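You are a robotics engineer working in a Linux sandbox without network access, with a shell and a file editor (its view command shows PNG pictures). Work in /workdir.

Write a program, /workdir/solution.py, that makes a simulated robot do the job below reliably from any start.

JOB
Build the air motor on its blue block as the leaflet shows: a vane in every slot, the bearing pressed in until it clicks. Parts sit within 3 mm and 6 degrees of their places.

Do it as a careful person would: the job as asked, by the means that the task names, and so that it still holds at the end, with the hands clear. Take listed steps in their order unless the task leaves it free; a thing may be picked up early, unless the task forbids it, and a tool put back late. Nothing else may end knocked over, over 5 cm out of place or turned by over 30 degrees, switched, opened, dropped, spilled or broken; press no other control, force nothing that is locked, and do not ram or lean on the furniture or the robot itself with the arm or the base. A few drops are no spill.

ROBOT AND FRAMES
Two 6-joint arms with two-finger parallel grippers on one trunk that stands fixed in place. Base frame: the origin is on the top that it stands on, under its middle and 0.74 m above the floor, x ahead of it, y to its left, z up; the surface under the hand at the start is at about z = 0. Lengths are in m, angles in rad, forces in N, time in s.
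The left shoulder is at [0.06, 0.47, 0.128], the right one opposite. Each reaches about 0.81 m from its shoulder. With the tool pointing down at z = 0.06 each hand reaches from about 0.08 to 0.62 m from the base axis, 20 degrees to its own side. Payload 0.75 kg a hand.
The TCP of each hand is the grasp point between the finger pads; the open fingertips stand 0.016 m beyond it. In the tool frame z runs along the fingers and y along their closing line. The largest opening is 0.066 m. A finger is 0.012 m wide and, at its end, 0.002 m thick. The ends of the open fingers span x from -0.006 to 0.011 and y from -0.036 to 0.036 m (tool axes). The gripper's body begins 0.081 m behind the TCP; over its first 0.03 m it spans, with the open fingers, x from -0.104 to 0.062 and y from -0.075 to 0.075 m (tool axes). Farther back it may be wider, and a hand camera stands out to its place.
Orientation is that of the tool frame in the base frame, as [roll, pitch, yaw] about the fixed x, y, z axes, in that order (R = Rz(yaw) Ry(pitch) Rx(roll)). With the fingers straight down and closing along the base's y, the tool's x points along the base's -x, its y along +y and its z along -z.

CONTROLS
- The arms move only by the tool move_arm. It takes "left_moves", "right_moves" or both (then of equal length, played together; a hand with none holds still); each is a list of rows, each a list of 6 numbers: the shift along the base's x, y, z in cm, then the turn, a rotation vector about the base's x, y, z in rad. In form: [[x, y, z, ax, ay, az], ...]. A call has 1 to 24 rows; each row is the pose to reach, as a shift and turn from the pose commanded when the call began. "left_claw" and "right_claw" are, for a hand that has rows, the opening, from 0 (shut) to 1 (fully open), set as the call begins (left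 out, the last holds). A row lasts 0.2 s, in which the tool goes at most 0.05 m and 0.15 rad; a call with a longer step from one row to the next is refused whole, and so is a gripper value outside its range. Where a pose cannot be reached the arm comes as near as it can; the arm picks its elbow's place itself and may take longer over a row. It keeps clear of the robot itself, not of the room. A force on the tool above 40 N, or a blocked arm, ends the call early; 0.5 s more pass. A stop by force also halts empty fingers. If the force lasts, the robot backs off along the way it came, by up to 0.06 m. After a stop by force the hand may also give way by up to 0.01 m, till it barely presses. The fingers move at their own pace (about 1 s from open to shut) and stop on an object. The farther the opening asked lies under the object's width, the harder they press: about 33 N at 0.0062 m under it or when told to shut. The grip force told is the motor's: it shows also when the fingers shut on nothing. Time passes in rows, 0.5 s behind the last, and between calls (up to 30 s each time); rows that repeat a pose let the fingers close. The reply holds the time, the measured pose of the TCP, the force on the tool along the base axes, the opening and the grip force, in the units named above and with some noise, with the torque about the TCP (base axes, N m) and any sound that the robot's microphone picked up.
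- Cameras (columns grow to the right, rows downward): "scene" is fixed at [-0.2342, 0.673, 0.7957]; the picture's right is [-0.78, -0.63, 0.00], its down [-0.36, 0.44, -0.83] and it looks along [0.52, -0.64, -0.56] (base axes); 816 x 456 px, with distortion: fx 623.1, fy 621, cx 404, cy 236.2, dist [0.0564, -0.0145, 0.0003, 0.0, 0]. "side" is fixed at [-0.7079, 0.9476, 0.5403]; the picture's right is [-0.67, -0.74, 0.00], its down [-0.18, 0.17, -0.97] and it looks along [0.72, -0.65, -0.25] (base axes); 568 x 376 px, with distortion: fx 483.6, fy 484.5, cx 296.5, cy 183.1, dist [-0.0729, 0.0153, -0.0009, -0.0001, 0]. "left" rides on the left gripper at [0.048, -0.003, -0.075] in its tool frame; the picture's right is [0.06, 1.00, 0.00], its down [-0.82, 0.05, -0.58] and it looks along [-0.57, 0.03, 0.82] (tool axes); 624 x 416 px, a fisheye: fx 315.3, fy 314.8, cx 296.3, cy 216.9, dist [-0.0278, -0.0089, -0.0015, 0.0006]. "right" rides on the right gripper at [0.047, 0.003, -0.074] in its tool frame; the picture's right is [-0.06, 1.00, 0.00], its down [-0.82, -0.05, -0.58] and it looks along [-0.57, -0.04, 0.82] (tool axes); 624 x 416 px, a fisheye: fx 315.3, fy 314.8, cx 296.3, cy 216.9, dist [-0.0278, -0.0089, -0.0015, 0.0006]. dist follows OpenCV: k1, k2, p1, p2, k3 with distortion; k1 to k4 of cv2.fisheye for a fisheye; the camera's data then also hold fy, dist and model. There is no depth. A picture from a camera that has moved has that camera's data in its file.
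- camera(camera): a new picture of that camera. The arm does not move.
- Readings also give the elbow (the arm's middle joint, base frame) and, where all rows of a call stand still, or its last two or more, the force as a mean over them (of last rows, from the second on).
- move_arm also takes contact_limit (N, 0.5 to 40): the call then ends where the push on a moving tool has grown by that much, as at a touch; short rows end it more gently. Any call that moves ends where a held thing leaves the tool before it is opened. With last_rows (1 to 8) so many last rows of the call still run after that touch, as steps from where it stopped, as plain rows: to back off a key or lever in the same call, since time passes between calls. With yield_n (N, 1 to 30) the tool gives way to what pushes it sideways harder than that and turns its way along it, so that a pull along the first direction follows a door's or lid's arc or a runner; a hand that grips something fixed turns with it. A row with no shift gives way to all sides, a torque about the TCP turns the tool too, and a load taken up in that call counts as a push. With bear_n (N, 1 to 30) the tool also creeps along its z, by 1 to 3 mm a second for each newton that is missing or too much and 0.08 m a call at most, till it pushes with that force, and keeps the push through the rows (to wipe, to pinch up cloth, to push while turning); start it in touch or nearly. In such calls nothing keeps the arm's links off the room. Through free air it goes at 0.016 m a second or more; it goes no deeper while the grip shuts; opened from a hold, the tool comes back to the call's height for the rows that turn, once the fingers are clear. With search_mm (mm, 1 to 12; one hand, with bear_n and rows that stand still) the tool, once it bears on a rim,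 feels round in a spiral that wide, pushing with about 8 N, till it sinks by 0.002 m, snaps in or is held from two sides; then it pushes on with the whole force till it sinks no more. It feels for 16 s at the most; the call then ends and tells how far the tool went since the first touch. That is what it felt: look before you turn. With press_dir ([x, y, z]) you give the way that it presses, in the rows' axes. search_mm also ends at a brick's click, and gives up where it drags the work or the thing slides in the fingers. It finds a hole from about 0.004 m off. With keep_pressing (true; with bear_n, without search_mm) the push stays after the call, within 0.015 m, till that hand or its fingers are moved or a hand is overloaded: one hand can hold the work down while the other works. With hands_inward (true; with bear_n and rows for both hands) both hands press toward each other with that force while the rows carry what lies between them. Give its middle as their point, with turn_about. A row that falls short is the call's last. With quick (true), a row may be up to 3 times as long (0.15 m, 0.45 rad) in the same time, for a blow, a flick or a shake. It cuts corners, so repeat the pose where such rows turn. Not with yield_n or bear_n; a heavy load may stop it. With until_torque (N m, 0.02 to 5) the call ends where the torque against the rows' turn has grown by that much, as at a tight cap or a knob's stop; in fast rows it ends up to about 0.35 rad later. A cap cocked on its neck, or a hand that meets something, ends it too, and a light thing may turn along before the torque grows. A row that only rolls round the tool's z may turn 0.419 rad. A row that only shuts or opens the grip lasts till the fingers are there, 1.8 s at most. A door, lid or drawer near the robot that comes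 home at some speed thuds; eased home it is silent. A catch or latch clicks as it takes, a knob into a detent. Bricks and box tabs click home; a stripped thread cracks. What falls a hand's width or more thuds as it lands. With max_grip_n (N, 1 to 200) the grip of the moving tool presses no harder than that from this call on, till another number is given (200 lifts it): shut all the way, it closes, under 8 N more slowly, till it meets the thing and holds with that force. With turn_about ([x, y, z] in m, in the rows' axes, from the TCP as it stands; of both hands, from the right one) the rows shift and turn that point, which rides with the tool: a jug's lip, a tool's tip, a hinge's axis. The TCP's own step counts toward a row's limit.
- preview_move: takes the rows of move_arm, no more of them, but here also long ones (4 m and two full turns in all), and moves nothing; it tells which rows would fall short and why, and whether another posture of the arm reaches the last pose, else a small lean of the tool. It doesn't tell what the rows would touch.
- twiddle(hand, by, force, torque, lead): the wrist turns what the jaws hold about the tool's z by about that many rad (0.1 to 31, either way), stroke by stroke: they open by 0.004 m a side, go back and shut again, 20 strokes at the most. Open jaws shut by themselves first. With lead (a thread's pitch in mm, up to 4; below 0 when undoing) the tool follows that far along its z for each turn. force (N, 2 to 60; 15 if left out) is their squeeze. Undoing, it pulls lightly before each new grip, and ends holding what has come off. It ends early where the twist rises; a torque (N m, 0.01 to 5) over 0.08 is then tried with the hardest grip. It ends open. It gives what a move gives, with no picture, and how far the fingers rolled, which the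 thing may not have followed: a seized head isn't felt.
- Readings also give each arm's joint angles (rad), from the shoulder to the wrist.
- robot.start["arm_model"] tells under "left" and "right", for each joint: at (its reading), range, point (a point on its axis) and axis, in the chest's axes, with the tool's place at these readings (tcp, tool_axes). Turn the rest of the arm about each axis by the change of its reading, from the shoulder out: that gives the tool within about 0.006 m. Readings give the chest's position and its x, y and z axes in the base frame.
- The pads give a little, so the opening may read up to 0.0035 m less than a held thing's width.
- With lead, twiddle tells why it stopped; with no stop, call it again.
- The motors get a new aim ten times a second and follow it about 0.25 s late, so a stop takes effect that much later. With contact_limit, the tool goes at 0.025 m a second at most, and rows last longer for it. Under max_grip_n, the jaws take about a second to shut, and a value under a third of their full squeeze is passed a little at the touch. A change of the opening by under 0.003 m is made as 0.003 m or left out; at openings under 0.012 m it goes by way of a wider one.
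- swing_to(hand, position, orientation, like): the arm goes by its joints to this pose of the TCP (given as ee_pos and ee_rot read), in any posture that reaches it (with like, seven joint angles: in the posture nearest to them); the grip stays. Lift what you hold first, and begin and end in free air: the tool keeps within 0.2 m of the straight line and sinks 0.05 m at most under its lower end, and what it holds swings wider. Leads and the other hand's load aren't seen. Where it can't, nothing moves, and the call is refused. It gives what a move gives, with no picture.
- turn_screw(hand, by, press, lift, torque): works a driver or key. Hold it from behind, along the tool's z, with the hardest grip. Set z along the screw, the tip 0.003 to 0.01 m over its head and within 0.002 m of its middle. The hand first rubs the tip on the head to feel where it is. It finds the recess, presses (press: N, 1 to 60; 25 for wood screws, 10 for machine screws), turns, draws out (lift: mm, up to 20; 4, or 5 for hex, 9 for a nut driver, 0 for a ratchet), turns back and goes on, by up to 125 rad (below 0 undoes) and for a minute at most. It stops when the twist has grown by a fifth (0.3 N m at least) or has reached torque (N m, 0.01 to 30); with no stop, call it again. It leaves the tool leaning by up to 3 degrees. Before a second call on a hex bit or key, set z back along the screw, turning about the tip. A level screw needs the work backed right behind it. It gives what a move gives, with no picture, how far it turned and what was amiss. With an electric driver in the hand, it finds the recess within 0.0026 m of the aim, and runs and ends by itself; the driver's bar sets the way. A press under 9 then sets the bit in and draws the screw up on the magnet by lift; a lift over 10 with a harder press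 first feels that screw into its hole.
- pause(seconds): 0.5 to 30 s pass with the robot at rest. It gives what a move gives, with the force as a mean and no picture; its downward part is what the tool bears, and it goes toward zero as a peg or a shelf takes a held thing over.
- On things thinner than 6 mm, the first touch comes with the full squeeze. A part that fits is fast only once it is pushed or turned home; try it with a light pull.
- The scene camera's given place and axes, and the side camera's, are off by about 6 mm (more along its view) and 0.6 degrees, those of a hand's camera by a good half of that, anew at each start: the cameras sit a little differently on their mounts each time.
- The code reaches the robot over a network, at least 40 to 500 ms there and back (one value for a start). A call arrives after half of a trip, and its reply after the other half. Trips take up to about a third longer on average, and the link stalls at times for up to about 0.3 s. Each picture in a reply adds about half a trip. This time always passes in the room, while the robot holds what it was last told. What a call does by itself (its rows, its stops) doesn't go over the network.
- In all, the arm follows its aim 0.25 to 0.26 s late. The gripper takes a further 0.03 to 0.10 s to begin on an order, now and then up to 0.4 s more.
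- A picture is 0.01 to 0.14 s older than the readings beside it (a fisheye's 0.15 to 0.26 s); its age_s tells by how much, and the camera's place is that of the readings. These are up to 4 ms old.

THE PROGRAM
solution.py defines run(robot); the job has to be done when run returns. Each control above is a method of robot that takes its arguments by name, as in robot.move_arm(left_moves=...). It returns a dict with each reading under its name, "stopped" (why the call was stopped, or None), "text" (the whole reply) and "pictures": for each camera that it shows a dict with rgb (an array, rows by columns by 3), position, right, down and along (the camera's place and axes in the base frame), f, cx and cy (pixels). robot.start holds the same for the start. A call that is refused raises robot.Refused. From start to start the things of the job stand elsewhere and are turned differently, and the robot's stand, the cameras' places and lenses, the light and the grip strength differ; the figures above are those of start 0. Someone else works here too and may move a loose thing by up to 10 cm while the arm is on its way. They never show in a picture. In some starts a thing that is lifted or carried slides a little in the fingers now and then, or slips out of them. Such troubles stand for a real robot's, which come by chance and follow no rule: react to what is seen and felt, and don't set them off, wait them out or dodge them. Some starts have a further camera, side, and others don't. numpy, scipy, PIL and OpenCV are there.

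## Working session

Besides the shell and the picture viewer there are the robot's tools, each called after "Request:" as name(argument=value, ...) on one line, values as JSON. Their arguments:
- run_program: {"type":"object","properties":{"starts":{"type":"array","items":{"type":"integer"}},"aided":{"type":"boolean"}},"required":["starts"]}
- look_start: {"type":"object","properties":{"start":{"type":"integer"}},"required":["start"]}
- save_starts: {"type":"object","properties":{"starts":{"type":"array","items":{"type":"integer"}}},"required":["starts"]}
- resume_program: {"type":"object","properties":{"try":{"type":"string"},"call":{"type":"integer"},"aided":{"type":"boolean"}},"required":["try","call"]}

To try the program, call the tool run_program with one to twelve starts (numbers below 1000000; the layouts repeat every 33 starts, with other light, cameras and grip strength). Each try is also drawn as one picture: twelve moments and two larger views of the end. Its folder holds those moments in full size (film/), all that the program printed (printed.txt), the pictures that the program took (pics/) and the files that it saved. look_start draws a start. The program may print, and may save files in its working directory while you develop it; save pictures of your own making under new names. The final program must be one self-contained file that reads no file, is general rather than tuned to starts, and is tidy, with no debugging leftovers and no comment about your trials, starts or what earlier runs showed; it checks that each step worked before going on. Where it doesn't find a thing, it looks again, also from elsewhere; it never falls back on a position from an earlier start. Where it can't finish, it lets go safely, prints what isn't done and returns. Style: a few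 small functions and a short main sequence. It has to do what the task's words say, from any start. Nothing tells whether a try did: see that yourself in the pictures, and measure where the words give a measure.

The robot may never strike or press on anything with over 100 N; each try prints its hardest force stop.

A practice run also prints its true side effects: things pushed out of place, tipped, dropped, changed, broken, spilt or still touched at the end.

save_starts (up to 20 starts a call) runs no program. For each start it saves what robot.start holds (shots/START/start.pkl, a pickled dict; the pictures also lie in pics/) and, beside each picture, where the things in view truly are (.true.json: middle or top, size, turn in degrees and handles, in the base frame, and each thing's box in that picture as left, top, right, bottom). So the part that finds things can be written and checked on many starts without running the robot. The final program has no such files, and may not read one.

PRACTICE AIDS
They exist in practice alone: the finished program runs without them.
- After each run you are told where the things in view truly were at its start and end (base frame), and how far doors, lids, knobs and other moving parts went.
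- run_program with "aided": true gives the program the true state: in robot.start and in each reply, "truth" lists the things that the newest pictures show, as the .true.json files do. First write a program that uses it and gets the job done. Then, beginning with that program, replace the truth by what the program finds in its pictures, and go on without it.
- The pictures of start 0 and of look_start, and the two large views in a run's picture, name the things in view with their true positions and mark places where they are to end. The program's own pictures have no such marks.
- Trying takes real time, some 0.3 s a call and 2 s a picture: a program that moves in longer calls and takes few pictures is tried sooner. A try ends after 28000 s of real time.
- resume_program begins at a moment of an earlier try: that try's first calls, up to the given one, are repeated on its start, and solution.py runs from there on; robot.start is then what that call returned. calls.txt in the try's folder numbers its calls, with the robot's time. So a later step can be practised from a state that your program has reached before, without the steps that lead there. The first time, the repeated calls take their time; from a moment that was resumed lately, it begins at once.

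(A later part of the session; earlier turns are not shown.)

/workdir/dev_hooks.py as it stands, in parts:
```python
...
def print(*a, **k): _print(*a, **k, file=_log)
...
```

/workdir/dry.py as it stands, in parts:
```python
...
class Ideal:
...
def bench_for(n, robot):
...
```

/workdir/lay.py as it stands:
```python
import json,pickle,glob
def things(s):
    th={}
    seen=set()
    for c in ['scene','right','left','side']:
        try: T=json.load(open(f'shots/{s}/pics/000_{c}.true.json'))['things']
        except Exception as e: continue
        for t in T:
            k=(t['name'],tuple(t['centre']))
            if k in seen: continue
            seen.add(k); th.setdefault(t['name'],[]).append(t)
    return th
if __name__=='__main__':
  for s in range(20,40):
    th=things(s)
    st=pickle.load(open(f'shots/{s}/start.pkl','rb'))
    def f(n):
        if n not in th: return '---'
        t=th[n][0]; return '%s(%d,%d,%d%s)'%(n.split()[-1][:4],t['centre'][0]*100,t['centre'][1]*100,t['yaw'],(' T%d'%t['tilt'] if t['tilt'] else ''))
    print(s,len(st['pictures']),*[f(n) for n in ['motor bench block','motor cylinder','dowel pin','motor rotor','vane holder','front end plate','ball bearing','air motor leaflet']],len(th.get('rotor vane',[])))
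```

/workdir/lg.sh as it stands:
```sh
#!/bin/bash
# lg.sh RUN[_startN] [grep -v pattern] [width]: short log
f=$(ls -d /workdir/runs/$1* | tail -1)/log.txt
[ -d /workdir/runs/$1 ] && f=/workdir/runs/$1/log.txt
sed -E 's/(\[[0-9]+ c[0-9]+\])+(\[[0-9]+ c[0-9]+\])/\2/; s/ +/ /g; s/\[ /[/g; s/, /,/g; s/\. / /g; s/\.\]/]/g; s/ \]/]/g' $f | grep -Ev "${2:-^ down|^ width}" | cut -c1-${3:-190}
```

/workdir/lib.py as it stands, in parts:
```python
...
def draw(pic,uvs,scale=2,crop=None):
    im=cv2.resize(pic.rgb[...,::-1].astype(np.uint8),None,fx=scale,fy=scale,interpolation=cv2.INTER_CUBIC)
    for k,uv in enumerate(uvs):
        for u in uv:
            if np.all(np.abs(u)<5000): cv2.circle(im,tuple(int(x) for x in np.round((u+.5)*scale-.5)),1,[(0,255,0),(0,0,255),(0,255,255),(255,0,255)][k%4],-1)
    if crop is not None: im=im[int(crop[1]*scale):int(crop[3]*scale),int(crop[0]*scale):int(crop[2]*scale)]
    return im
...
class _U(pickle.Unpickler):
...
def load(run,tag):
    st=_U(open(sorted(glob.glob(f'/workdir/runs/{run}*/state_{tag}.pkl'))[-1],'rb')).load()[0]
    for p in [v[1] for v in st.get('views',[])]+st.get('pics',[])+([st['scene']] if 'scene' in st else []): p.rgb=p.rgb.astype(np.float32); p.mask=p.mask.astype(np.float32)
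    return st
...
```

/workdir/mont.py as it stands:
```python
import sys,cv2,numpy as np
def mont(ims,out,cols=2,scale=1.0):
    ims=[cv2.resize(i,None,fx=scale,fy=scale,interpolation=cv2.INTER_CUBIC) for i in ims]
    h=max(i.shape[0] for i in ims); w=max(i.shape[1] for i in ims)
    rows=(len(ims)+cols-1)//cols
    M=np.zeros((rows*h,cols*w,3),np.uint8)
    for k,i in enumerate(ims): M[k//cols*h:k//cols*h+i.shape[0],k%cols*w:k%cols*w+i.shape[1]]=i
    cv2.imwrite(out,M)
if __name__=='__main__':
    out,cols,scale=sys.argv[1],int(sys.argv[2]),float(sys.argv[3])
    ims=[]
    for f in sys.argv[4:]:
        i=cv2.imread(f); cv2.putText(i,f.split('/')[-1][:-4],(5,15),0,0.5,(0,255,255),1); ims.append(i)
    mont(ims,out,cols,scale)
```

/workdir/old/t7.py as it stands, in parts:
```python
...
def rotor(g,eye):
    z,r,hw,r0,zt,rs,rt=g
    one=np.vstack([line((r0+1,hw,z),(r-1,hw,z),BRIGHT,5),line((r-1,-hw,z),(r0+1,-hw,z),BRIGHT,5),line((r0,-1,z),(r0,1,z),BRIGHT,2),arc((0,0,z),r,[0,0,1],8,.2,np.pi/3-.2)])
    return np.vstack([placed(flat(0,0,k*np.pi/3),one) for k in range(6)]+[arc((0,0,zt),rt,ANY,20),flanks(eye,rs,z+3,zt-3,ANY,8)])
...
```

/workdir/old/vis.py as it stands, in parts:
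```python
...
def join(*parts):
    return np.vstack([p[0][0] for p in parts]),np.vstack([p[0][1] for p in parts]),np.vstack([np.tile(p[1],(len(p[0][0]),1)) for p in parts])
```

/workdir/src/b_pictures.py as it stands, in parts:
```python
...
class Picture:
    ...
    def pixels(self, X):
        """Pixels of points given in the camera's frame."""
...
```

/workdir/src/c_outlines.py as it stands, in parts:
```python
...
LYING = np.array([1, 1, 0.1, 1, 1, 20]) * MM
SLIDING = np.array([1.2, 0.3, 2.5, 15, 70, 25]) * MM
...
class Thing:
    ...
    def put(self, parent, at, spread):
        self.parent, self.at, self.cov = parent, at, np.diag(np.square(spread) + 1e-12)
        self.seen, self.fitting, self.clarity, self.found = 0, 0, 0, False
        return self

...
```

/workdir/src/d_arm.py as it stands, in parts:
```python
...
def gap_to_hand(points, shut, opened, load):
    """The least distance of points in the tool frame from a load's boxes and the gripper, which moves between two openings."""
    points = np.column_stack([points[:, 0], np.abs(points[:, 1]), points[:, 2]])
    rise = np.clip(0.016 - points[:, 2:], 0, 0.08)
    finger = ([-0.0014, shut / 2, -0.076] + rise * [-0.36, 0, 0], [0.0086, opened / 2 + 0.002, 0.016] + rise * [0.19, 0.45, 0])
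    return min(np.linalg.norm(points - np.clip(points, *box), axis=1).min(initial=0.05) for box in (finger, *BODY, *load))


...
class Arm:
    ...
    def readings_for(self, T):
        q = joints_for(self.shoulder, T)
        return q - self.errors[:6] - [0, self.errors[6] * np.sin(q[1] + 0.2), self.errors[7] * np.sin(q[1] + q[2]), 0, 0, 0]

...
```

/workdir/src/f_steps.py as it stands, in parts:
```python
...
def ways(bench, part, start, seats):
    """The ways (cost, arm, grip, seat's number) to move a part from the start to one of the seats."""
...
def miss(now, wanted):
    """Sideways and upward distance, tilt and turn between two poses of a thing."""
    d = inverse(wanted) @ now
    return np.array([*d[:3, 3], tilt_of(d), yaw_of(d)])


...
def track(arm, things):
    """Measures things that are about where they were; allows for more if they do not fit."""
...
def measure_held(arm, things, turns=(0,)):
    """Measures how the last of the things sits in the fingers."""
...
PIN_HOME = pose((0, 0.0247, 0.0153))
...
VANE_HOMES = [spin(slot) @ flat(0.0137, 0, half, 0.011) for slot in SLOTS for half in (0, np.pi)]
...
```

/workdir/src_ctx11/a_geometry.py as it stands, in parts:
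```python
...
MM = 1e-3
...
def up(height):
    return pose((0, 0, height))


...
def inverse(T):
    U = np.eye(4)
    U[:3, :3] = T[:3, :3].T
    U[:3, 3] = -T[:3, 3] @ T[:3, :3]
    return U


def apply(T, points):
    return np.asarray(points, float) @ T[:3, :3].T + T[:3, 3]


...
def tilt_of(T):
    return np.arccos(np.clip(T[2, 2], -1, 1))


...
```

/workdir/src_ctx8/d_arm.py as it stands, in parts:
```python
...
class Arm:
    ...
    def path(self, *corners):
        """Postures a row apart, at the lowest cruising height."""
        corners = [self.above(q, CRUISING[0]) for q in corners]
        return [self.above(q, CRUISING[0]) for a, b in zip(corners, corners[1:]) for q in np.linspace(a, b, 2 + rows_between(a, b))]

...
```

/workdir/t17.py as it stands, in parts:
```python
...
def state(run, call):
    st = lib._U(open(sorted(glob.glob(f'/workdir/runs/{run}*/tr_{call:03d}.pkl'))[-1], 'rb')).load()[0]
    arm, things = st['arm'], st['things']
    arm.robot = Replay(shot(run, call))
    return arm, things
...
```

```bash
cd /workdir && for s in 70 73 85; do ./lg.sh 060_start$s 'guesses|settle' 250 | awk '/STEP set_plate/{n++} n>=1' | head -14; echo; done; cat runs/060_start70/printed.txt | head
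```

```text
STEP set_plate
[222 c650] spot front plate True 132 121 [-8.36 -2.25] true-off [-13 1] -0
 relay front plate [2.75 3.07] 4.63 [0.4 -0.35]
plan front plate right 3.56 lean 0.3 [2.09 0.63 1.39 -0.39 1.12 -1.54] [0.18 0.33 1.9 0.23 1.08 0.79]
[226 c661] round [0.01 -0.24 -0.17 4.07 1.6] [(112,75)]
 width 0.0568 33.0
[229 c664] held 104 79 [-0.3 -0.53 -1.16 106.71 12.66] true [13 -0 1] tilt 1
 down [0.68 -0.25 9.81 6.32 -2.97] 3.8 true [3 -8 0] tilt 6
 down [0.09 -0.27 2.68 5.21 -6.96] 3.7 true [4 -9 0] tilt 6
 down [-0.42 0.05 -0.35 4.4 1.03] 6.5 true [3 -9 1] tilt 1
 down [-0.41 0.06 -0.53 5.54 3.64] 9.9 true [3 -9 1] tilt 1
[230 c677] spot front plate True 132 119 [0.29 0.11] true-off [-3 9] 1
plan front plate right 2.04 lean 0.0 [0.33 0.24 2.01 -0.06 0.88 0.84] [1.29 0.03 2 -0.06 1.1 0.83]
[233 c685] round [0.04 -0.04 -0.38 5.13 2.57] [(132,104)]

STEP set_plate
[212 c643] spot front plate True 132 116 [-0.47 0.03] true-off [4 2] -1
 relay front plate [2.31 2.97] 2.4 [0.4 -0.35]
plan front plate right 2.4 lean 0.0 [0.24 0.21 2.05 -0 0.9 2.27] [0.73 0.34 1.57 -0.01 1.25 1.06]
[215 c652] round [-0.17 0.43 0.38 4.84 5.13] [(132,104)]
 width 0.0568 33.0
 held 123 98 [-0 -0.12 0.04 7.95 -6.81] true [-4 -2 0] tilt 0
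STOPPED stopped in row 4 (right hand): the held thing left the tool; the commanded pose is now the measured one
TROUBLE set_plate the arm met something on its way
 truth [('block',[381,-178,17],0),('cylinder',[381,-178,53],0),('pin',[361,-164,48],1),('rotor',[382,-178,61],0),('vane',[375,-164,52],0),('vane',[372,-192,52],0),('vane',[389,-195,52],0),('vane',[392,-164,52],0),('vane',[400,-180,52],0),('vane',[367
[218 c664] spot front plate True 132 108 [1.3 4.86] true-off [4 1] -0
 relay front plate [2.31 2.97] 2.36 [0.4 -0.35]
plan front plate right 2.36 lean 0.0 [0.25 0.23 2.02 -0 0.91 2.19] [0.73 0.34 1.57 -0.01 1.25 1.06]
[221 c673] round [-1.53 -0.77 -0.84 7.47 -0] [(128,97)]

STEP set_plate
[229 c701] spot front plate True 132 107 [0.05 0.23] true-off [0 1] 0
 relay front plate [3.36 2.86] 2.61 [0.26 0.17]
plan front plate left 2.61 lean 0.15 [-1.47 0.35 1.83 0.15 0.95 1.62] [-0.7 0.46 1.37 -0.16 1.22 -2.25]
[232 c710] round [0.08 0.2 0.1 0.11 0.73] [(112,80)]
 width 0.0574 32.8
[235 c713] held 104 81 [0.15 -0.29 -1.51 63.57 4.2] true [0 -2 2] tilt 0
STOPPED stopped in row 5 (left hand): the held thing left the tool; the commanded pose is now the measured one
TROUBLE set_plate the arm met something on its way
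 truth [('block',[420,122,17],0),('cylinder',[420,121,53],0),('pin',[420,97,48],1),('rotor',[419,122,61],0),('vane',[430,137,52],0),('vane',[411,139,52],0),('vane',[402,123,52],0),('vane',[411,109,52],0),('vane',[426,108,52],0),('vane',[436,121,52],0
[236 c722] spot front plate True 132 109 [0.56 -1.52] true-off [0 1] 0
 relay front plate [3.37 2.87] 2.65 [0.26 0.17]
plan front plate left 2.65 lean 0.15 [-1.46 0.36 1.82 0.14 0.92 1.9] [-0.69 0.49 1.33 -0.18 1.28 -1.98]
[239 c731] round [0.26 -0.12 -0.25 4.05 -1.21] [(112,84)]
```

```bash
cd /workdir && cat > t49.py <<'EOF'
import sys, re
from t17 import *
import lib
name = sys.argv[1]
if len(sys.argv) > 2: exec(sys.argv[2], vars(lib))
ims = []
for d in sorted(glob.glob('runs/060*')):
    for f in sorted(glob.glob(d + '/tr_*.pkl')):
        st = lib._U(open(f, 'rb')).load()[0]; p = st['things'][-1]
        if p.held and p.name.startswith(name) and len(st['things']) == 1:
            arm, things = state(d[5:], int(f[:-4].split('_')[-1])); part = things[-1]; seat = part.at
            part.outline = getattr(lib, part.outline.__name__)
            pic = track(arm, things); a = miss(part.at, seat) * 1e3; c = part.clarity
            part.at = seat; part.cov = np.diag((SLIDING * [0.5, 0.5, 0.2, 0.5, 0.3, 0.5]) ** 2)
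            measure_held(arm, things)
            print(f[9:-4], 'lean %.2f' % (np.pi - tilt_of(seat)), a, '%.2f' % c, miss(part.at, seat) * 1e3, '%.2f' % part.clarity, part.seen, part.fitting)
            uvs = []
            for at in (seat, part.at):
                F = inverse(pic.eye) @ arm.pose @ at
                uvs.append(pic.pixels(apply(F, part.outline(inverse(F)[:3, 3] / MM)[:, :3])))
            if tilt_of(inverse(seat) @ part.at) > .04: ims.append(draw(pic, uvs, 2.4, (165, 20, 435, 290)))
if ims: mont(ims[:4], 'v/a.png', 2, 1)
EOF
OMP_NUM_THREADS=1 python t49.py front
```

```text
start70/tr_664 lean 0.30 [-0.12 -0.01 -0.45 13.78  3.33] 0.63 [-0.14 -0.05 -0.58 20.14  4.99] 0.65 104 69
start70/tr_688 lean 0.01 [-0.08 -0.11 -0.23  6.7  -0.75] 0.78 [-0.09 -0.13 -0.27  9.07 -0.14] 0.78 122 108
start70/tr_709 lean 0.01 [-0.05  0.29 -0.12  4.53 -2.21] 0.77 [-0.06  0.28 -0.13  4.77 -3.2 ] 0.77 122 101
start73/tr_655 lean 0.00 [ 0.   -0.12  0.04  7.66 -0.97] 0.66 [-0.   -0.12  0.04  7.95 -6.81] 0.66 123 98
start73/tr_676 lean 0.00 [ 0.03 -0.23  0.19 12.39  5.22] 0.64 [ 0.03 -0.23  0.19 12.61  6.81] 0.64 122 98
start76/tr_684 lean 0.00 [ 0.14 -0.36 -0.08  6.68 -8.82] 0.76 [  0.15  -0.38  -0.11   7.59 -10.15] 0.76 123 101
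start81/tr_729 lean 0.45 [ 0.07 -0.04  0.13 13.58 -6.6 ] 0.60 [ 0.08 -0.02  0.14 13.89 -7.76] 0.59 121 89
start82/tr_796 lean 0.15 [ 0.04 -0.01 -0.25  2.8   5.28] 0.66 [ 0.02 -0.01 -0.28  3.47  7.58] 0.65 113 91
start82/tr_822 lean 0.00 [ 0.16 -0.17 -0.3  11.54  0.67] 0.62 [ 0.18 -0.19 -0.35 12.75  0.98] 0.60 122 83
start85/tr_713 lean 0.15 [ 0.1   0.14 -0.45 11.1   2.11] 0.63 [ 0.16 -0.28 -1.49 58.84  4.23] 0.77 104 80
start85/tr_734 lean 0.15 [ 0.19  0.21 -0.36  8.01 -0.06] 0.60 [ 0.21 -0.16 -1.32 57.35  2.81] 0.74 104 78
start86/tr_730 lean 0.30 [-0.04 -0.11 -0.28 17.32 -1.19] 0.66 [-0.03 -0.15 -0.37 23.33 -3.82] 0.65 104 69
start89/tr_746 lean 0.30 [ 0.44 -0.46 -0.47 22.35 -9.16] 0.60 [  0.47  -0.51  -0.57  34.84 -15.66] 0.65 104 78
start93/tr_715 lean 0.15 [-0.17 -0.1   0.07  7.97  1.35] 0.71 [-0.17 -0.1   0.07  8.52  3.01] 0.71 122 104
start93/tr_740 lean 0.15 [  0.29  -0.26  -0.11  32.77 -10.83] 0.71 [  0.34  -0.29  -0.19  37.63 -14.82] 0.73 103 74
start97/tr_650 lean 0.01 [-0.06 -0.18  0.27  2.3   4.41] 0.59 [-0.06 -0.17  0.29  2.28  6.49] 0.59 122 97
```

View /workdir/v/a.png

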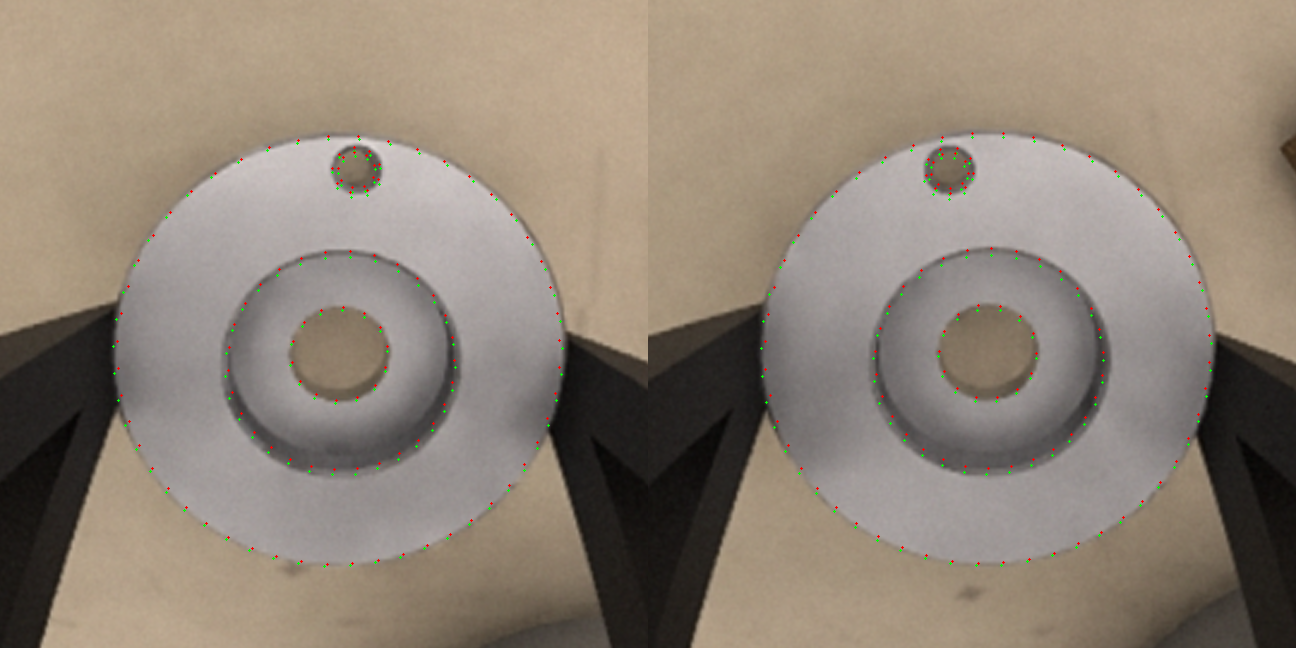

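```bash
cd /workdir
cat t46.py; OMP_NUM_THREADS=1 python t46.py 060 2>&1 | tail -75
```

```text
from t17 import *
import sys
rows=[]
for d in sorted(glob.glob('runs/%s*' % sys.argv[1])):
    run = d[5:]; L = open(d + '/log.txt').read().split('\n')
    for k, l in enumerate(L):
        if 'lower vane' in l and ' ends' in L[k + 1] + L[k+2] and 'lower' not in L[k+1]:
            e = L[k + 1] if ' ends' in L[k+1] else L[k+2]
            c = int(re.findall(r'c(\d+)\]', ' '.join(L[:k + 1]))[-1])
            arm, things = state(run, c); track(arm, things); v = things[-1]; b = arm.bench
            rel = inverse(b.rotor.pose) @ v.pose
            slot = round(bearing_of(rel[:3, 3]) / SIXTH); R = spin(-slot * SIXTH) @ rel
            foot, top = apply(R, [0, 0, 0]) * 1e3, apply(R, [0, 0, .044]) * 1e3
            cam = (spin(-slot * SIXTH) @ inverse(b.rotor.pose) @ arm.pose)[0, 0]
            ends = [float(x) for x in re.findall(r'ends \[([^\]]*)\]', e)[0].split()]
            phi = np.degrees(wrap(yaw_of(b.rotor.at) + slot * SIXTH - np.pi / 2))
            rows.append((int(run[-2:]), abs(phi), cam, *foot, top[0], ends[slot]))
rows = np.array(rows); rows = rows[np.argsort(rows[:, -1])]
for r in rows: print('%d phi%3d cam%5.1f foot %.1f %.1f %.0f top %.1f -> %.1f' % tuple(r))
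73 phi 89 cam -1.0 foot 14.6 0.5 44 top 14.5 -> -5.5
70 phi148 cam -1.0 foot 14.4 0.3 44 top 14.2 -> -5.5
85 phi 30 cam  0.6 foot 14.2 -0.2 44 top 14.3 -> 10.9
85 phi 27 cam  0.6 foot 14.4 0.2 44 top 14.3 -> 11.7
85 phi 29 cam  0.6 foot 14.3 0.2 43 top 14.2 -> 12.1
81 phi 37 cam  0.9 foot 13.6 0.4 45 top 13.6 -> 13.3
73 phi 30 cam  1.0 foot 13.3 0.1 44 top 13.3 -> 13.3
81 phi 30 cam  0.9 foot 13.9 -0.3 44 top 14.0 -> 13.3
85 phi 28 cam  0.6 foot 13.9 0.1 46 top 14.1 -> 13.3
91 phi 31 cam  1.0 foot 14.0 -0.2 45 top 14.1 -> 13.3
97 phi 30 cam  1.0 foot 13.7 0.2 45 top 13.8 -> 13.3
93 phi 30 cam  0.8 foot 13.4 -0.3 45 top 13.3 -> 13.3
81 phi 29 cam  0.9 foot 13.4 0.5 45 top 13.5 -> 13.3
81 phi 32 cam  0.9 foot 13.4 -0.2 44 top 13.5 -> 13.3
70 phi 28 cam  1.0 foot 14.3 -0.0 45 top 14.3 -> 13.7
70 phi 30 cam  1.0 foot 14.5 -0.2 44 top 14.4 -> 13.7
86 phi 29 cam  1.0 foot 13.6 0.4 44 top 13.6 -> 13.7
81 phi 29 cam  0.9 foot 13.8 -0.3 44 top 13.7 -> 13.7
81 phi 30 cam  0.9 foot 13.8 -0.1 44 top 13.7 -> 13.7
97 phi 29 cam  1.0 foot 13.6 0.3 43 top 13.7 -> 13.7
89 phi 28 cam  0.9 foot 13.7 0.3 44 top 13.7 -> 13.7
97 phi 90 cam  1.0 foot 14.5 0.3 45 top 14.6 -> 13.7
97 phi148 cam  1.0 foot 13.8 0.4 44 top 13.6 -> 13.7
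93 phi 95 cam  0.9 foot 13.2 0.2 44 top 13.2 -> 14.1
82 phi 83 cam  0.9 foot 14.3 -0.4 44 top 14.5 -> 14.1
86 phi 89 cam -1.0 foot 14.4 0.4 45 top 14.1 -> 14.1
91 phi 31 cam  1.0 foot 14.4 -0.2 43 top 14.2 -> 14.1
76 phi 27 cam  1.0 foot 13.4 0.3 45 top 13.4 -> 14.1
73 phi 30 cam  1.0 foot 13.8 0.2 44 top 13.9 -> 14.1
70 phi150 cam  1.0 foot 13.4 0.3 45 top 13.5 -> 14.1
73 phi150 cam  1.0 foot 13.8 -0.2 44 top 13.7 -> 14.1
93 phi 90 cam  0.9 foot 13.9 -0.2 43 top 13.7 -> 14.1
97 phi 90 cam  1.0 foot 13.8 0.1 44 top 13.9 -> 14.1
93 phi 93 cam  0.9 foot 12.6 -0.1 46 top 12.8 -> 14.1
86 phi 30 cam  0.8 foot 13.8 -0.3 45 top 13.8 -> 14.1
70 phi 88 cam  1.0 foot 13.3 0.4 43 top 13.3 -> 14.1
89 phi150 cam  0.9 foot 13.8 0.2 42 top 13.7 -> 14.5
86 phi149 cam -1.0 foot 14.2 -0.2 45 top 14.0 -> 14.5
85 phi 88 cam  1.0 foot 13.6 0.4 43 top 13.6 -> 14.5
93 phi 90 cam  0.9 foot 13.6 -0.1 46 top 13.7 -> 14.5
82 phi 81 cam  0.9 foot 14.0 -0.0 44 top 14.0 -> 14.5
73 phi149 cam  1.0 foot 13.3 -0.0 43 top 13.2 -> 14.5
97 phi150 cam  1.0 foot 13.3 -0.1 43 top 13.3 -> 14.5
76 phi 89 cam  1.0 foot 14.3 0.4 44 top 14.4 -> 14.9
76 phi 29 cam  1.0 foot 14.2 0.1 44 top 14.2 -> 14.9
76 phi 89 cam  1.0 foot 13.4 -0.3 44 top 13.3 -> 14.9
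82 phi 87 cam  0.9 foot 13.4 -0.3 46 top 13.5 -> 14.9
73 phi 90 cam  1.0 foot 14.0 0.0 44 top 14.0 -> 14.9
93 phi 91 cam  0.9 foot 13.9 0.2 45 top 14.0 -> 14.9
89 phi148 cam  0.9 foot 14.9 0.4 45 top 15.0 -> 14.9
82 phi 81 cam  0.9 foot 14.4 -0.3 46 top 14.4 -> 14.9
86 phi 90 cam  1.0 foot 13.6 -0.5 44 top 13.6 -> 15.3
89 phi153 cam  0.9 foot 15.5 -0.1 42 top 15.4 -> 15.3
70 phi 90 cam  1.0 foot 13.3 0.1 44 top 13.3 -> 15.3
89 phi159 cam  0.8 foot 13.8 0.4 45 top 13.9 -> 15.3
91 phi 85 cam  1.0 foot 15.0 0.4 44 top 15.0 -> 15.3
82 phi 89 cam  0.9 foot 14.2 -0.4 44 top 14.3 -> 15.7
91 phi 91 cam  1.0 foot 14.3 -0.2 44 top 14.1 -> 16.1
76 phi149 cam  1.0 foot 14.3 -0.3 43 top 14.2 -> 16.1
82 phi149 cam  0.9 foot 14.0 -0.3 43 top 14.2 -> 16.5
89 phi 88 cam  1.0 foot 14.8 -0.2 42 top 14.7 -> 16.5
85 phi148 cam  1.0 foot 14.1 -0.3 44 top 14.0 -> 16.5
86 phi150 cam  1.0 foot 12.7 -0.4 44 top 12.8 -> 16.9
76 phi150 cam  1.0 foot 14.1 0.1 44 top 14.1 -> 16.9
91 phi145 cam  1.0 foot 12.6 0.6 43 top 12.6 -> 18.5
```

```bash
cd /workdir && cat dry.py; cat t44.py | head -30
```

```text
"""dry.py N..: the whole job with an ideal robot and ideal sight; reports the least room to leaflet / pole / parts."""
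import sys, time, traceback
from multiprocessing import Pool
import lib
from lib import *
class Ideal:
    Refused = ValueError
    def __init__(s, n):
        s.start = start(n); s.state = dict(s.start); s.rows = 0; s.calls = 0; s.worst = {}; s.step = ''
    def preview_move(s, **k):
        side = 'left' if 'left_moves' in k else 'right'; arm = [a for a in s.bench.arms if a.side == side][0]
        row = k[side + '_moves'][-1]; p = arm.command[:3, 3] + np.array(row[:3]) / 100
        return dict(text='fall short' if np.hypot(*(p - arm.shoulder)[:2]) < (0.15 if p[2] > 0.04 else 0.13) else '')
    def move_arm(s, **k):
        side = 'left' if 'left_moves' in k else 'right'; arm = [a for a in s.bench.arms if a.side == side][0]
        T0 = arm.command; s.state = dict(s.state); s.calls += 1; last = T0
        b = s.bench; groups = dict(leaflet=b.leaflet.points, pole=TRUNK)
        if s.travelling: groups['parts'] = np.vstack([t.points for t in b.things if t.known and not t.held and t is not b.leaflet])
        load = [apply(inverse(arm.pose), p.points) for p in b.carried if p.parent is arm]; load = [(p.min(0), p.max(0)) for p in load]
        for row in k[side + '_moves']:
            T = pose(T0[:3, 3] + np.array(row[:3]) / 100); T[:3, :3] = pose(turn=row[3:])[:3, :3] @ T0[:3, :3]; s.rows += 1
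            if np.linalg.norm((T - last)[:3, 3]) > 0.05 or np.linalg.norm(turn_of(T @ inverse(last))) > 0.15: s.worst['long'] = (0, s.step)
            last = T; q = joints_for(arm.shoulder, T)
            for name, pts in groups.items():
                if name == 'parts' and T[2, 3] < s.floor: continue
                hand = arm.hand_at(q, arm.errors); P = apply(inverse(hand), pts)
                elbow = apply(pose(arm.shoulder, (0, 0, q[0])) @ pose(turn=(0, q[1], 0)), UPPER_ARM); fore = apply(hand, [0, 0, -HAND]) - elbow
                along = np.clip((pts - elbow) @ fore / FOREARM ** 2, 0, 1)
                r = min(gap_to_hand(P, arm.opening, arm.opening, load), np.linalg.norm(elbow + along[:, None] * fore - pts, axis=1).min() - 0.04)
                if r < s.worst.get(name, (1,))[0]: s.worst[name] = (r, s.step + '/' + side[0] + '/z%d' % (T[2, 3] * 100))
        s.state[side + '_ee_pos'], s.state[side + '_ee_rot'] = T[:3, 3], Rotation.from_matrix(T[:3, :3]).as_euler('xyz')
        if side + '_claw' in k: s.state[side + '_gripper_width'] = k[side + '_claw'] * OPEN
        s.state.update(stopped=None, heard='snap'); return s.state
def bench_for(n, robot):
    L = layout(n); b = Bench(robot); robot.bench = b
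    for t, l in zip(b.things[:8], L.things): t.put(None, l.at, LYING)
    if n % 33 == 4: b.holder.put(None, flat(0.042, -0.184, np.radians(-91)), LYING)
    if not b.leaflet.known:
        scene = Picture(robot.start['pictures']['scene'])
        off = b.block.at[:3, 3] - search(scene, b.block, TABLE)[0][1][:3, 3]
        b.leaflet.put(None, pose(np.clip(off, -0.03, 0.03)) @ search(scene, b.leaflet, TABLE)[0][1], LYING)
    if L.rotor.truth['tilt'] > 45:
        b.rotor.fallen.put(None, L.rotor.at @ spin(-np.pi / 2), LYING); b.rotor.put(b.rotor.fallen, LAID, np.zeros(6))
    return b
def track(arm, things):
    for t in things: t.found = True
def calibrate(arm, block):
    n = sum(look_at(arm, apply(block.pose, [0, 0, 0.034]), *v) for v in lib.VIEWS)
    if n < 5: NOTES.append('cal%d' % n)
    return block.at
def survey(bench, things):
    views = [outlook(bench, np.array([x, y, 0]), 0) for x, y in OUTLOOKS]
    if not all(views): NOTES.append('views%d' % sum(map(len, views)))
    if things: raise Trouble('lost ' + things[0].name)
def push_home(arm, things, goal, most):
    arm.straight(goal()); return 0.0
def vane_ends(arm):
    for yaw in (None, 0.9, -0.9):
        if yaw is None or look_at(arm, apply(arm.bench.rotor.pose, [0, 0, 0.056]), 0.09, yaw): yield np.full(6, 0.02)
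_travel, _plan, _turn = Arm.travel, lib.plan, lib.turn_rotor
def travel(self, T):
    self.robot.travelling, self.robot.floor = True, T[2, 3] + 0.02
    try: _travel(self, T)
    finally: self.robot.travelling = False
def plan(bench, part, *a):
    arm, grip = _plan(bench, part, *a); NOTES.append('%s:%s%d' % (part.name[0], arm.side[0], round((np.pi - tilt_of(grip)) * 10))); return arm, grip
Arm.travel = travel; Arm.holds = lambda s, p: True
NOTES = []
vars(lib).update(track=track, calibrate=calibrate, survey=survey, push_home=push_home, vane_ends=vane_ends, plan=plan, spot=lambda *a: True, clear_view=lambda a: None,
                 check_held=lambda *a: None, measure_held=lambda arm, things, *a: track(arm, things), FRICTION=np.zeros(6), LAG=np.zeros(6))
def one(n):
    NOTES.clear(); t0 = time.time(); robot = Ideal(n); robot.travelling = False; b = bench_for(n, robot)
    try:
        for arm in b.arms: arm.park()
        for step in STEPS[1:]:
            robot.step = step.__name__; step(b)
        for arm in b.arms: arm.park()
    except Trouble as e: NOTES.append('TROUBLE %s %s' % (robot.step, e))
    except Exception: NOTES.append(traceback.format_exc())
    return '%d rows %d cpu %d ' % (n, robot.rows, time.time() - t0) + ' '.join('%s %d %s' % (k[:4], v[0] * 1e3, v[1]) for k, v in robot.worst.items() if v[0] < 0.02) + ' | ' + ' '.join(NOTES)
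if __name__ == '__main__':
    for l in Pool().imap(one, map(int, sys.argv[1:])): print(l, flush=True)
from dry import *
def info(b, part, seats):
    W = sorted(ways(b, part, seats), key=first)
    if not W or W[0][0] == np.inf: return 'inf'
    c, arm, grip, k = W[0]
    hole = apply(inverse(grip), [0, 0.0247, part.hold])
    return '%s %.1f l%d q%.1f/%.1f' % (arm.side[0], c, round((np.pi - tilt_of(grip)) * 100 * -np.sign(grip[2, 0] + 1e-9)), arm.readings_for(part.pose @ grip)[2], arm.readings_for(seats[k] @ grip)[2]) + (' h%d' % (hole[0] * 1e3 - 3.6) if part.mark else '')
def one(n):
    robot = Ideal(n); robot.travelling = False; b = bench_for(n, robot); B = b.block.pose
    out = ['%2d' % n]
    for part, seats, home in ((b.cylinder, [B @ up(0.031)], 0.031), (b.plate, [B @ up(0.0753)], 0.0753), (b.bearing, [B @ flat(0, 0, y, 0.085) for y in ALL_ROUND[::2]], .085)):
        out.append('%-26s' % info(b, part, seats)); part.put(b.block, up(home), LYING)
        b.rotor.put(b.block, up(.02), LYING); b.pin.put(b.block, PIN_HOME, LYING)
        for v in b.vanes: v.put(b.rotor, VANE_HOMES[0], LYING)
    return ' | '.join(out)
if __name__ == '__main__':
    for l in Pool().imap(one, range(33)): print(l, flush=True)
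```

```bash
cd /workdir && cat > t50.py <<'EOF'
from dry import *
def deepest(b, T):
    pts = np.vstack([t.points for t in (b.rotor, b.pin, b.cylinder)])
    for h in np.arange(0.014, 0.032, 0.001):
        if gap_to_hand(apply(inverse(up(h) @ T), pts), 0.003, 0.011, ()) > 0.0015: break
    return h
def one(n):
    robot = Ideal(n); robot.travelling = False; b = bench_for(n, robot); B = b.block.pose
    b.cylinder.put(b.block, up(.031), LYING); b.rotor.put(b.block, up(.0203), LYING); b.pin.put(b.block, PIN_HOME, LYING)
    seats = [up(0.032) @ b.rotor.pose @ h for h in VANE_HOMES]; best = {}
    for c, arm, grip, k in sorted(ways(b, b.vanes[2], b.vanes[2].pose, seats), key=first):
        if c < np.inf and k // 2 not in best:
            T = b.rotor.pose @ VANE_HOMES[k] @ grip
            best[k // 2] = '%s%4.1f %s%d h%d q%.1f' % (arm.side[0], c, 'io'[int((T - B)[:2, 3] @ T[:2, 0] > 0)], round((np.pi - tilt_of(grip)) * 100), deepest(b, T) * 1e3, arm.readings_for(T)[2])
    return '%2d ' % n + ' | '.join('%-18s' % best.get(k, '-') for k in (1, 2, 0, 3, 4, 5))
if __name__ == '__main__':
    for l in Pool().imap(one, range(33)): print(l, flush=True)
EOF
OMP_NUM_THREADS=1 python t50.py
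```

```text
 0 r 2.5 o30 h22 q2.1 | r 2.6 o30 h22 q1.9 | r 2.7 o30 h25 q1.9 | r 3.1 o30 h25 q1.6 | r 4.4 i15 h30 q1.8 | r 2.9 o30 h22 q1.6
 1 r 3.6 o15 h30 q1.2 | r 4.6 i15 h30 q1.4 | r 2.7 o30 h25 q1.6 | r 4.5 o15 h30 q1.1 | r 2.8 o30 h22 q1.4 | r 2.5 o30 h22 q1.7
 2 r 4.4 i15 h30 q1.6 | r 2.9 o30 h22 q1.4 | r 3.3 o30 h25 q1.3 | r 2.6 o30 h25 q1.8 | r 2.4 o30 h22 q1.9 | r 2.6 o30 h22 q1.7
 3 r 3.7 o15 h30 q1.2 | r 2.7 o30 h22 q1.6 | -                  | r 2.7 o30 h25 q1.7 | r 2.9 o30 h22 q1.4 | r 4.4 o15 h30 q1.1
 4 r 2.8 o30 h22 q2.1 | r 2.7 o30 h22 q2.3 | r 3.4 o30 h25 q1.8 | r 2.8 o30 h25 q2.2 | r 2.9 o30 h22 q2.0 | r 4.0 o15 h30 q1.9
 5 r 2.9 o30 h22 q1.3 | r 2.6 o30 h22 q1.5 | r 6.9 o15 h30 q0.9 | r 3.4 o30 h25 q1.2 | r 5.7 i15 h30 q1.1 | r 5.4 i15 h30 q1.1
 6 r 2.5 o30 h22 q2.1 | r 2.5 o30 h22 q2.2 | r 2.9 o30 h25 q1.9 | r 2.8 o30 h25 q1.9 | r 3.2 o30 h22 q1.6 | r 3.5 o15 h30 q1.7
 7 r 3.0 o30 h22 q1.5 | r 2.7 o30 h22 q1.8 | -                  | r 2.7 o30 h25 q1.9 | r 2.8 o30 h22 q1.7 | r 3.3 o15 h30 q1.5
 8 r 2.5 o30 h22 q1.9 | r 2.6 o30 h22 q1.8 | r 2.8 o30 h25 q1.6 | r 3.0 o30 h25 q1.5 | r 3.9 o15 h30 q1.3 | r 3.4 o15 h30 q1.4
 9 r 2.8 o30 h22 q1.5 | r 2.5 o30 h22 q1.8 | r 4.0 o15 h30 q1.3 | r 2.5 o30 h25 q1.8 | r 2.6 o30 h22 q1.5 | r 3.4 o15 h30 q1.3
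10 r 4.5 i15 h30 q1.6 | r 3.1 o30 h22 q1.4 | r 3.5 o15 h30 q1.4 | r 2.8 o30 h25 q1.7 | r 2.6 o30 h22 q1.9 | r 2.7 o30 h22 q1.7
11 r 3.0 o15 h30 q1.5 | r 2.8 o15 h30 q1.7 | r 3.9 o15 h30 q1.3 | r 3.0 o30 h25 q1.7 | r 3.1 o15 h30 q1.4 | r 4.3 o15 h30 q1.2
12 r 2.9 o30 h22 q2.2 | r 2.7 o30 h22 q2.4 | r 3.5 o30 h25 q2.0 | r 2.9 o30 h25 q2.4 | r 2.9 o30 h22 q2.2 | r 3.6 o15 h30 q2.1
13 r 4.5 i15 h30 q1.3 | r 3.7 o15 h30 q1.2 | r 4.8 o15 h30 q1.1 | r 2.6 o30 h25 q1.5 | r 2.4 o30 h22 q1.7 | r 2.7 o30 h22 q1.4
14 r 2.6 o30 h22 q2.1 | r 2.7 o30 h22 q1.9 | r 2.8 o30 h25 q1.9 | r 3.2 o30 h25 q1.6 | r 4.5 i15 h30 q1.8 | r 3.1 o30 h22 q1.6
15 r 3.3 o45 h16 q1.2 | r 3.7 o60 h17 q1.3 | -                  | -                  | -                  | -                 
16 -                  | -                  | r 3.1 o45 h15 q1.3 | -                  | -                  | r 3.6 o45 h15 q1.2
17 r 2.8 o30 h22 q1.3 | r 7.5 i15 h30 q0.9 | r 2.8 o30 h25 q1.4 | -                  | r 6.4 i15 h30 q1.0 | r 4.8 o30 h22 q1.0
18 r 4.5 i15 h30 q1.4 | r 3.7 o15 h30 q1.2 | r 3.6 o15 h30 q1.3 | r 2.8 o30 h25 q1.5 | r 2.5 o30 h22 q1.7 | r 2.6 o30 h22 q1.6
19 r 5.3 o75 h17 q1.1 | -                  | l 6.0 o60 h15 q1.7 | -                  | l 6.1 o60 h15 q1.4 | l 5.9 o60 h15 q1.9
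20 r 2.9 o30 h22 q1.8 | r 2.7 o30 h22 q2.1 | r 5.0 o15 h30 q1.7 | r 2.7 o30 h25 q2.1 | r 2.8 o30 h22 q1.9 | r 3.2 o30 h22 q1.6
21 r 2.9 o30 h22 q1.6 | r 3.5 o15 h30 q1.3 | r 2.8 o30 h25 q1.8 | -                  | r 3.2 o15 h30 q1.4 | r 2.8 o30 h22 q1.7
22 r 2.7 o30 h22 q1.9 | r 3.1 o30 h22 q1.6 | r 2.7 o30 h25 q2.1 | -                  | r 2.9 o30 h22 q1.7 | r 2.7 o30 h22 q2.0
23 r 3.7 o45 h16 q1.2 | -                  | r 2.9 o30 h25 q1.3 | -                  | -                  | r 4.1 o45 h15 q1.1
24 r 2.8 o30 h22 q1.5 | r 3.7 o15 h30 q1.3 | r 2.6 o30 h25 q1.8 | r 4.0 o15 h30 q1.3 | r 2.8 o30 h22 q1.5 | r 2.6 o30 h22 q1.8
25 r 2.7 o30 h22 q1.4 | r 6.0 o15 h30 q0.9 | r 2.8 o30 h25 q1.4 | -                  | r 6.1 i15 h30 q1.1 | r 5.5 o30 h22 q0.9
26 r 4.7 i15 h30 q1.4 | r 4.7 o15 h30 q1.1 | r 4.0 o15 h30 q1.2 | r 3.2 o30 h25 q1.4 | r 2.8 o15 h30 q1.5 | r 2.9 o15 h30 q1.4
27 r 5.5 o45 h16 q1.0 | -                  | r 3.3 o45 h15 q1.3 | -                  | -                  | r 7.2 o60 h15 q0.9
28 r 3.2 o30 h22 q1.3 | r 2.6 o30 h22 q1.7 | r 6.1 o15 h30 q1.2 | r 2.7 o30 h25 q1.8 | r 2.8 o30 h22 q1.5 | r 3.7 o15 h30 q1.3
29 r 2.6 o30 h22 q1.5 | r 2.5 o30 h22 q1.5 | r 4.1 o30 h25 q1.1 | r 3.7 o30 h25 q1.2 | r 5.0 i15 h30 q1.2 | r 5.0 i15 h30 q1.2
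30 r 3.4 o45 h16 q1.2 | r 7.4 i15 h30 q0.9 | r 2.8 o30 h25 q1.4 | -                  | r 7.4 i15 h30 q0.9 | r 3.5 o45 h15 q1.2
31 r 2.8 o15 h30 q2.0 | r 2.8 o15 h30 q2.1 | r 3.3 o15 h30 q1.9 | r 3.1 o15 h30 q2.0 | r 3.2 o15 h30 q1.8 | r 4.5 i15 h30 q2.0
32 r 3.5 o15 h30 q1.6 | r 2.8 o30 h22 q1.8 | r 3.6 o30 h25 q1.5 | r 2.7 o30 h25 q2.0 | r 2.6 o30 h22 q2.0 | r 2.8 o30 h22 q1.8
```

```bash
cd /workdir && python - <<'EOF'
import json
d=json.load(open('shots/0/pics/000_scene.true.json')) if __import__('os').path.exists('shots/0/pics/000_scene.true.json') else None
print(json.dumps(d)[:2500])
EOF
ls shots/0/pics start0 start0/pics
```

```text
{"time_s": 0.0, "things": [{"name": "motor bench block", "centre": [0.304, -0.149, 0.017], "size": [0.12, 0.11, 0.034], "yaw": 176.0, "tilt": 0, "foot_top_z": [0.0, 0.034], "box": [415, 254, 496, 315]}, {"name": "motor cylinder", "centre": [0.36, -0.007, 0.023], "size": [0.058, 0.058, 0.045], "yaw": 37.0, "tilt": 0, "foot_top_z": [0.0, 0.045], "box": [373, 287, 403, 324]}, {"name": "dowel pin", "centre": [0.164, 0.082, 0.039], "size": [0.004, 0.004, 0.068], "yaw": -120.0, "tilt": 0, "foot_top_z": [0.005, 0.073], "box": [442, 358, 447, 384]}, {"name": "motor rotor", "centre": [0.117, -0.018, 0.042], "size": [0.04, 0.04, 0.083], "yaw": -88.0, "tilt": 0, "foot_top_z": [0.0, 0.083], "box": [488, 332, 514, 373]}, {"name": "rotor vane", "centre": [0.266, -0.291, 0.028], "size": [0.011, 0.003, 0.044], "yaw": 23.0, "tilt": 0, "foot_top_z": [0.006, 0.05], "box": [505, 244, 512, 259]}, {"name": "rotor vane", "centre": [0.279, -0.324, 0.028], "size": [0.011, 0.003, 0.044], "yaw": 23.0, "tilt": 0, "foot_top_z": [0.006, 0.05], "box": [509, 236, 515, 249]}, {"name": "rotor vane", "centre": [0.293, -0.357, 0.028], "size": [0.011, 0.003, 0.044], "yaw":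 23.0, "tilt": 0, "foot_top_z": [0.006, 0.05], "box": [511, 227, 517, 240]}, {"name": "rotor vane", "centre": [0.307, -0.391, 0.028], "size": [0.011, 0.003, 0.044], "yaw": 23.0, "tilt": 0, "foot_top_z": [0.006, 0.05], "box": [514, 219, 520, 232]}, {"name": "rotor vane", "centre": [0.321, -0.424, 0.028], "size": [0.011, 0.003, 0.044], "yaw": 23.0, "tilt": 0, "foot_top_z": [0.006, 0.05], "box": [516, 210, 522, 224]}, {"name": "rotor vane", "centre": [0.335, -0.457, 0.028], "size": [0.011, 0.003, 0.044], "yaw": 23.0, "tilt": 0, "foot_top_z": [0.006, 0.05], "box": [518, 203, 524, 215]}, {"name": "front end plate", "centre": [0.127, -0.32, 0.006], "size": [0.058, 0.058, 0.012], "yaw": 47.0, "tilt": 0, "foot_top_z": [0.0, 0.012], "box": [559, 270, 588, 292]}, {"name": "ball bearing", "centre": [0.512, -0.399, 0.004], "size": [0.028, 0.028, 0.008], "yaw": 157.0, "tilt": 0, "foot_top_z": [0.0, 0.008], "box": [439, 201, 451, 210]}, {"name": "vane holder", "centre": [0.3, -0.374, 0.009], "size": [0.224, 0.046, 0.018], "yaw": -67.0, "tilt": 0, "foot_top_z": [0.0, 0.018], "box": [495, 209, 531, 272]}, {"name": "fuse stand", "centre": [0.275, 0.74, 0.007], "size": [0.18, 0.05, 0.014], "yaw": 0.0, "tilt": 0, "foot_top_z": [0.0, 0.014]}, {"name": "air motor leaflet", "centre": [0.565, -0.068, 0.133], "size": [0.42, 0.193, 0.265], "yaw": -8
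shots/0/pics:
000_left.json
000_left.png
000_left.true.json
000_right.json
000_right.png
000_right.true.json
000_scene.json
000_scene.png
000_scene.true.json
000_side.json
000_side.png
000_side.true.json

start0:
pics

start0/pics:
000_left.json
000_left.png
000_right.json
000_right.png
000_scene.json
000_scene.png
000_side.json
000_side.png
```

View /workdir/runs/060_start97/film.png

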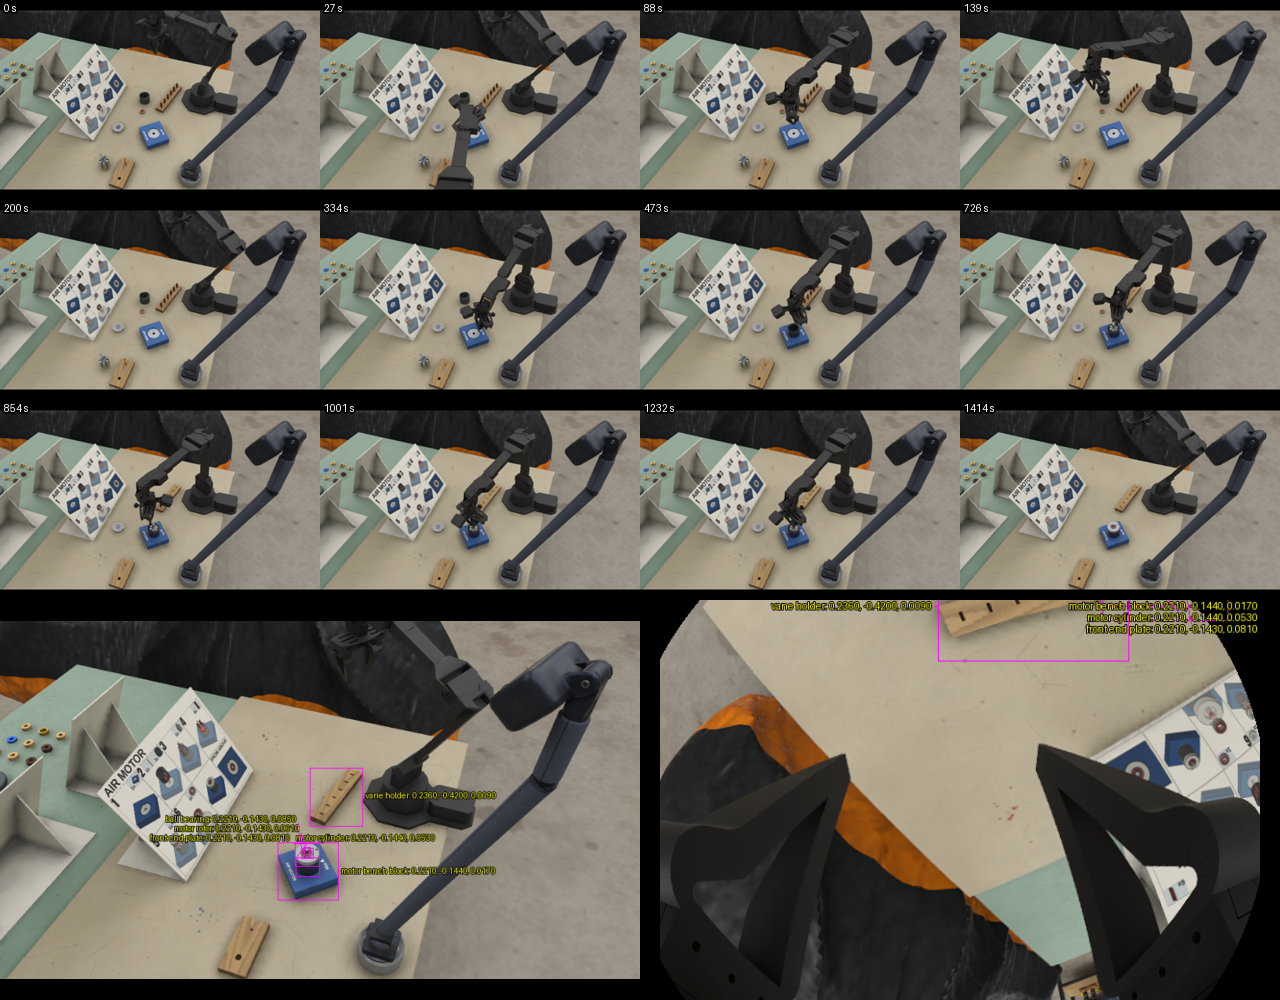

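```bash
cd /workdir && OMP_NUM_THREADS=1 python t46.py 058 2>&1 | grep -v -E 'phi (2|3)[0-9]' | sort -t' ' -k2.4 | awk '{print}' | sort -k1.7,1.9 | cut -c1-70
```

```text
82 phi 84 cam  0.9 foot 13.6 -0.3 44 top 13.7 -> 15.3
82 phi 84 cam  0.9 foot 14.6 -0.5 41 top 14.5 -> 15.7
82 phi 86 cam  0.9 foot 14.1 -0.1 44 top 14.1 -> 16.1
67 phi 89 cam  1.0 foot 12.7 -0.2 44 top 12.7 -> 14.9
67 phi 89 cam  1.0 foot 13.9 -0.0 46 top 13.8 -> 14.5
80 phi 89 cam  1.0 foot 14.2 -0.2 44 top 14.3 -> 15.3
82 phi 89 cam  0.9 foot 14.2 -0.3 43 top 14.3 -> 15.3
82 phi 89 cam  0.9 foot 14.3 -0.2 44 top 14.4 -> 16.1
83 phi 89 cam  1.0 foot 13.3 0.3 43 top 13.5 -> 14.9
87 phi 89 cam  1.0 foot 13.2 0.3 43 top 13.2 -> 15.7
92 phi 89 cam  1.0 foot 12.9 0.2 43 top 12.9 -> 15.7
92 phi 89 cam  1.0 foot 13.5 -0.1 42 top 13.5 -> 14.9
93 phi 89 cam  0.9 foot 13.6 -0.4 44 top 13.7 -> 14.5
80 phi 90 cam -1.0 foot 14.6 -0.5 43 top 14.5 -> -5.5
87 phi 90 cam -1.0 foot 14.2 0.4 44 top 14.1 -> 14.1
91 phi 90 cam  1.0 foot 14.9 -0.1 45 top 15.0 -> 15.7
91 phi 90 cam  1.0 foot 15.3 0.4 40 top 15.3 -> 15.3
93 phi 90 cam  0.9 foot 13.3 -0.1 44 top 13.2 -> 14.5
93 phi 90 cam  0.9 foot 14.9 0.3 43 top 14.9 -> 15.7
91 phi 91 cam  1.0 foot 13.3 0.5 42 top 13.3 -> 13.7
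93 phi 91 cam  0.9 foot 13.8 -0.2 43 top 13.9 -> 15.3
93 phi 92 cam  0.9 foot 13.8 0.3 43 top 13.8 -> 15.3
91 phi148 cam -1.0 foot 14.5 0.4 43 top 14.4 -> -5.5
67 phi149 cam  1.0 foot 13.9 -0.1 42 top 13.9 -> 15.3
80 phi149 cam  1.0 foot 12.7 0.4 42 top 12.7 -> 14.5
82 phi149 cam  0.9 foot 12.7 -0.1 45 top 12.9 -> 13.3
83 phi149 cam  0.8 foot 14.8 -0.1 43 top 14.7 -> 14.9
83 phi149 cam  1.0 foot 14.0 0.4 41 top 14.0 -> 17.3
83 phi149 cam  1.0 foot 14.8 0.3 45 top 14.8 -> 16.1
92 phi149 cam  1.0 foot 13.7 -0.3 45 top 13.8 -> 15.3
92 phi149 cam  1.0 foot 14.6 0.6 41 top 14.6 -> 18.1
67 phi150 cam  1.0 foot 13.6 0.4 41 top 13.5 -> 14.5
87 phi150 cam  1.0 foot 13.6 0.1 43 top 13.7 -> 14.1
87 phi150 cam  1.0 foot 13.9 0.4 42 top 13.9 -> 15.3
80 phi151 cam -1.0 foot 14.5 0.3 43 top 14.5 -> -5.5
83 phi151 cam  0.9 foot 13.9 -0.3 46 top 13.8 -> 13.7
```

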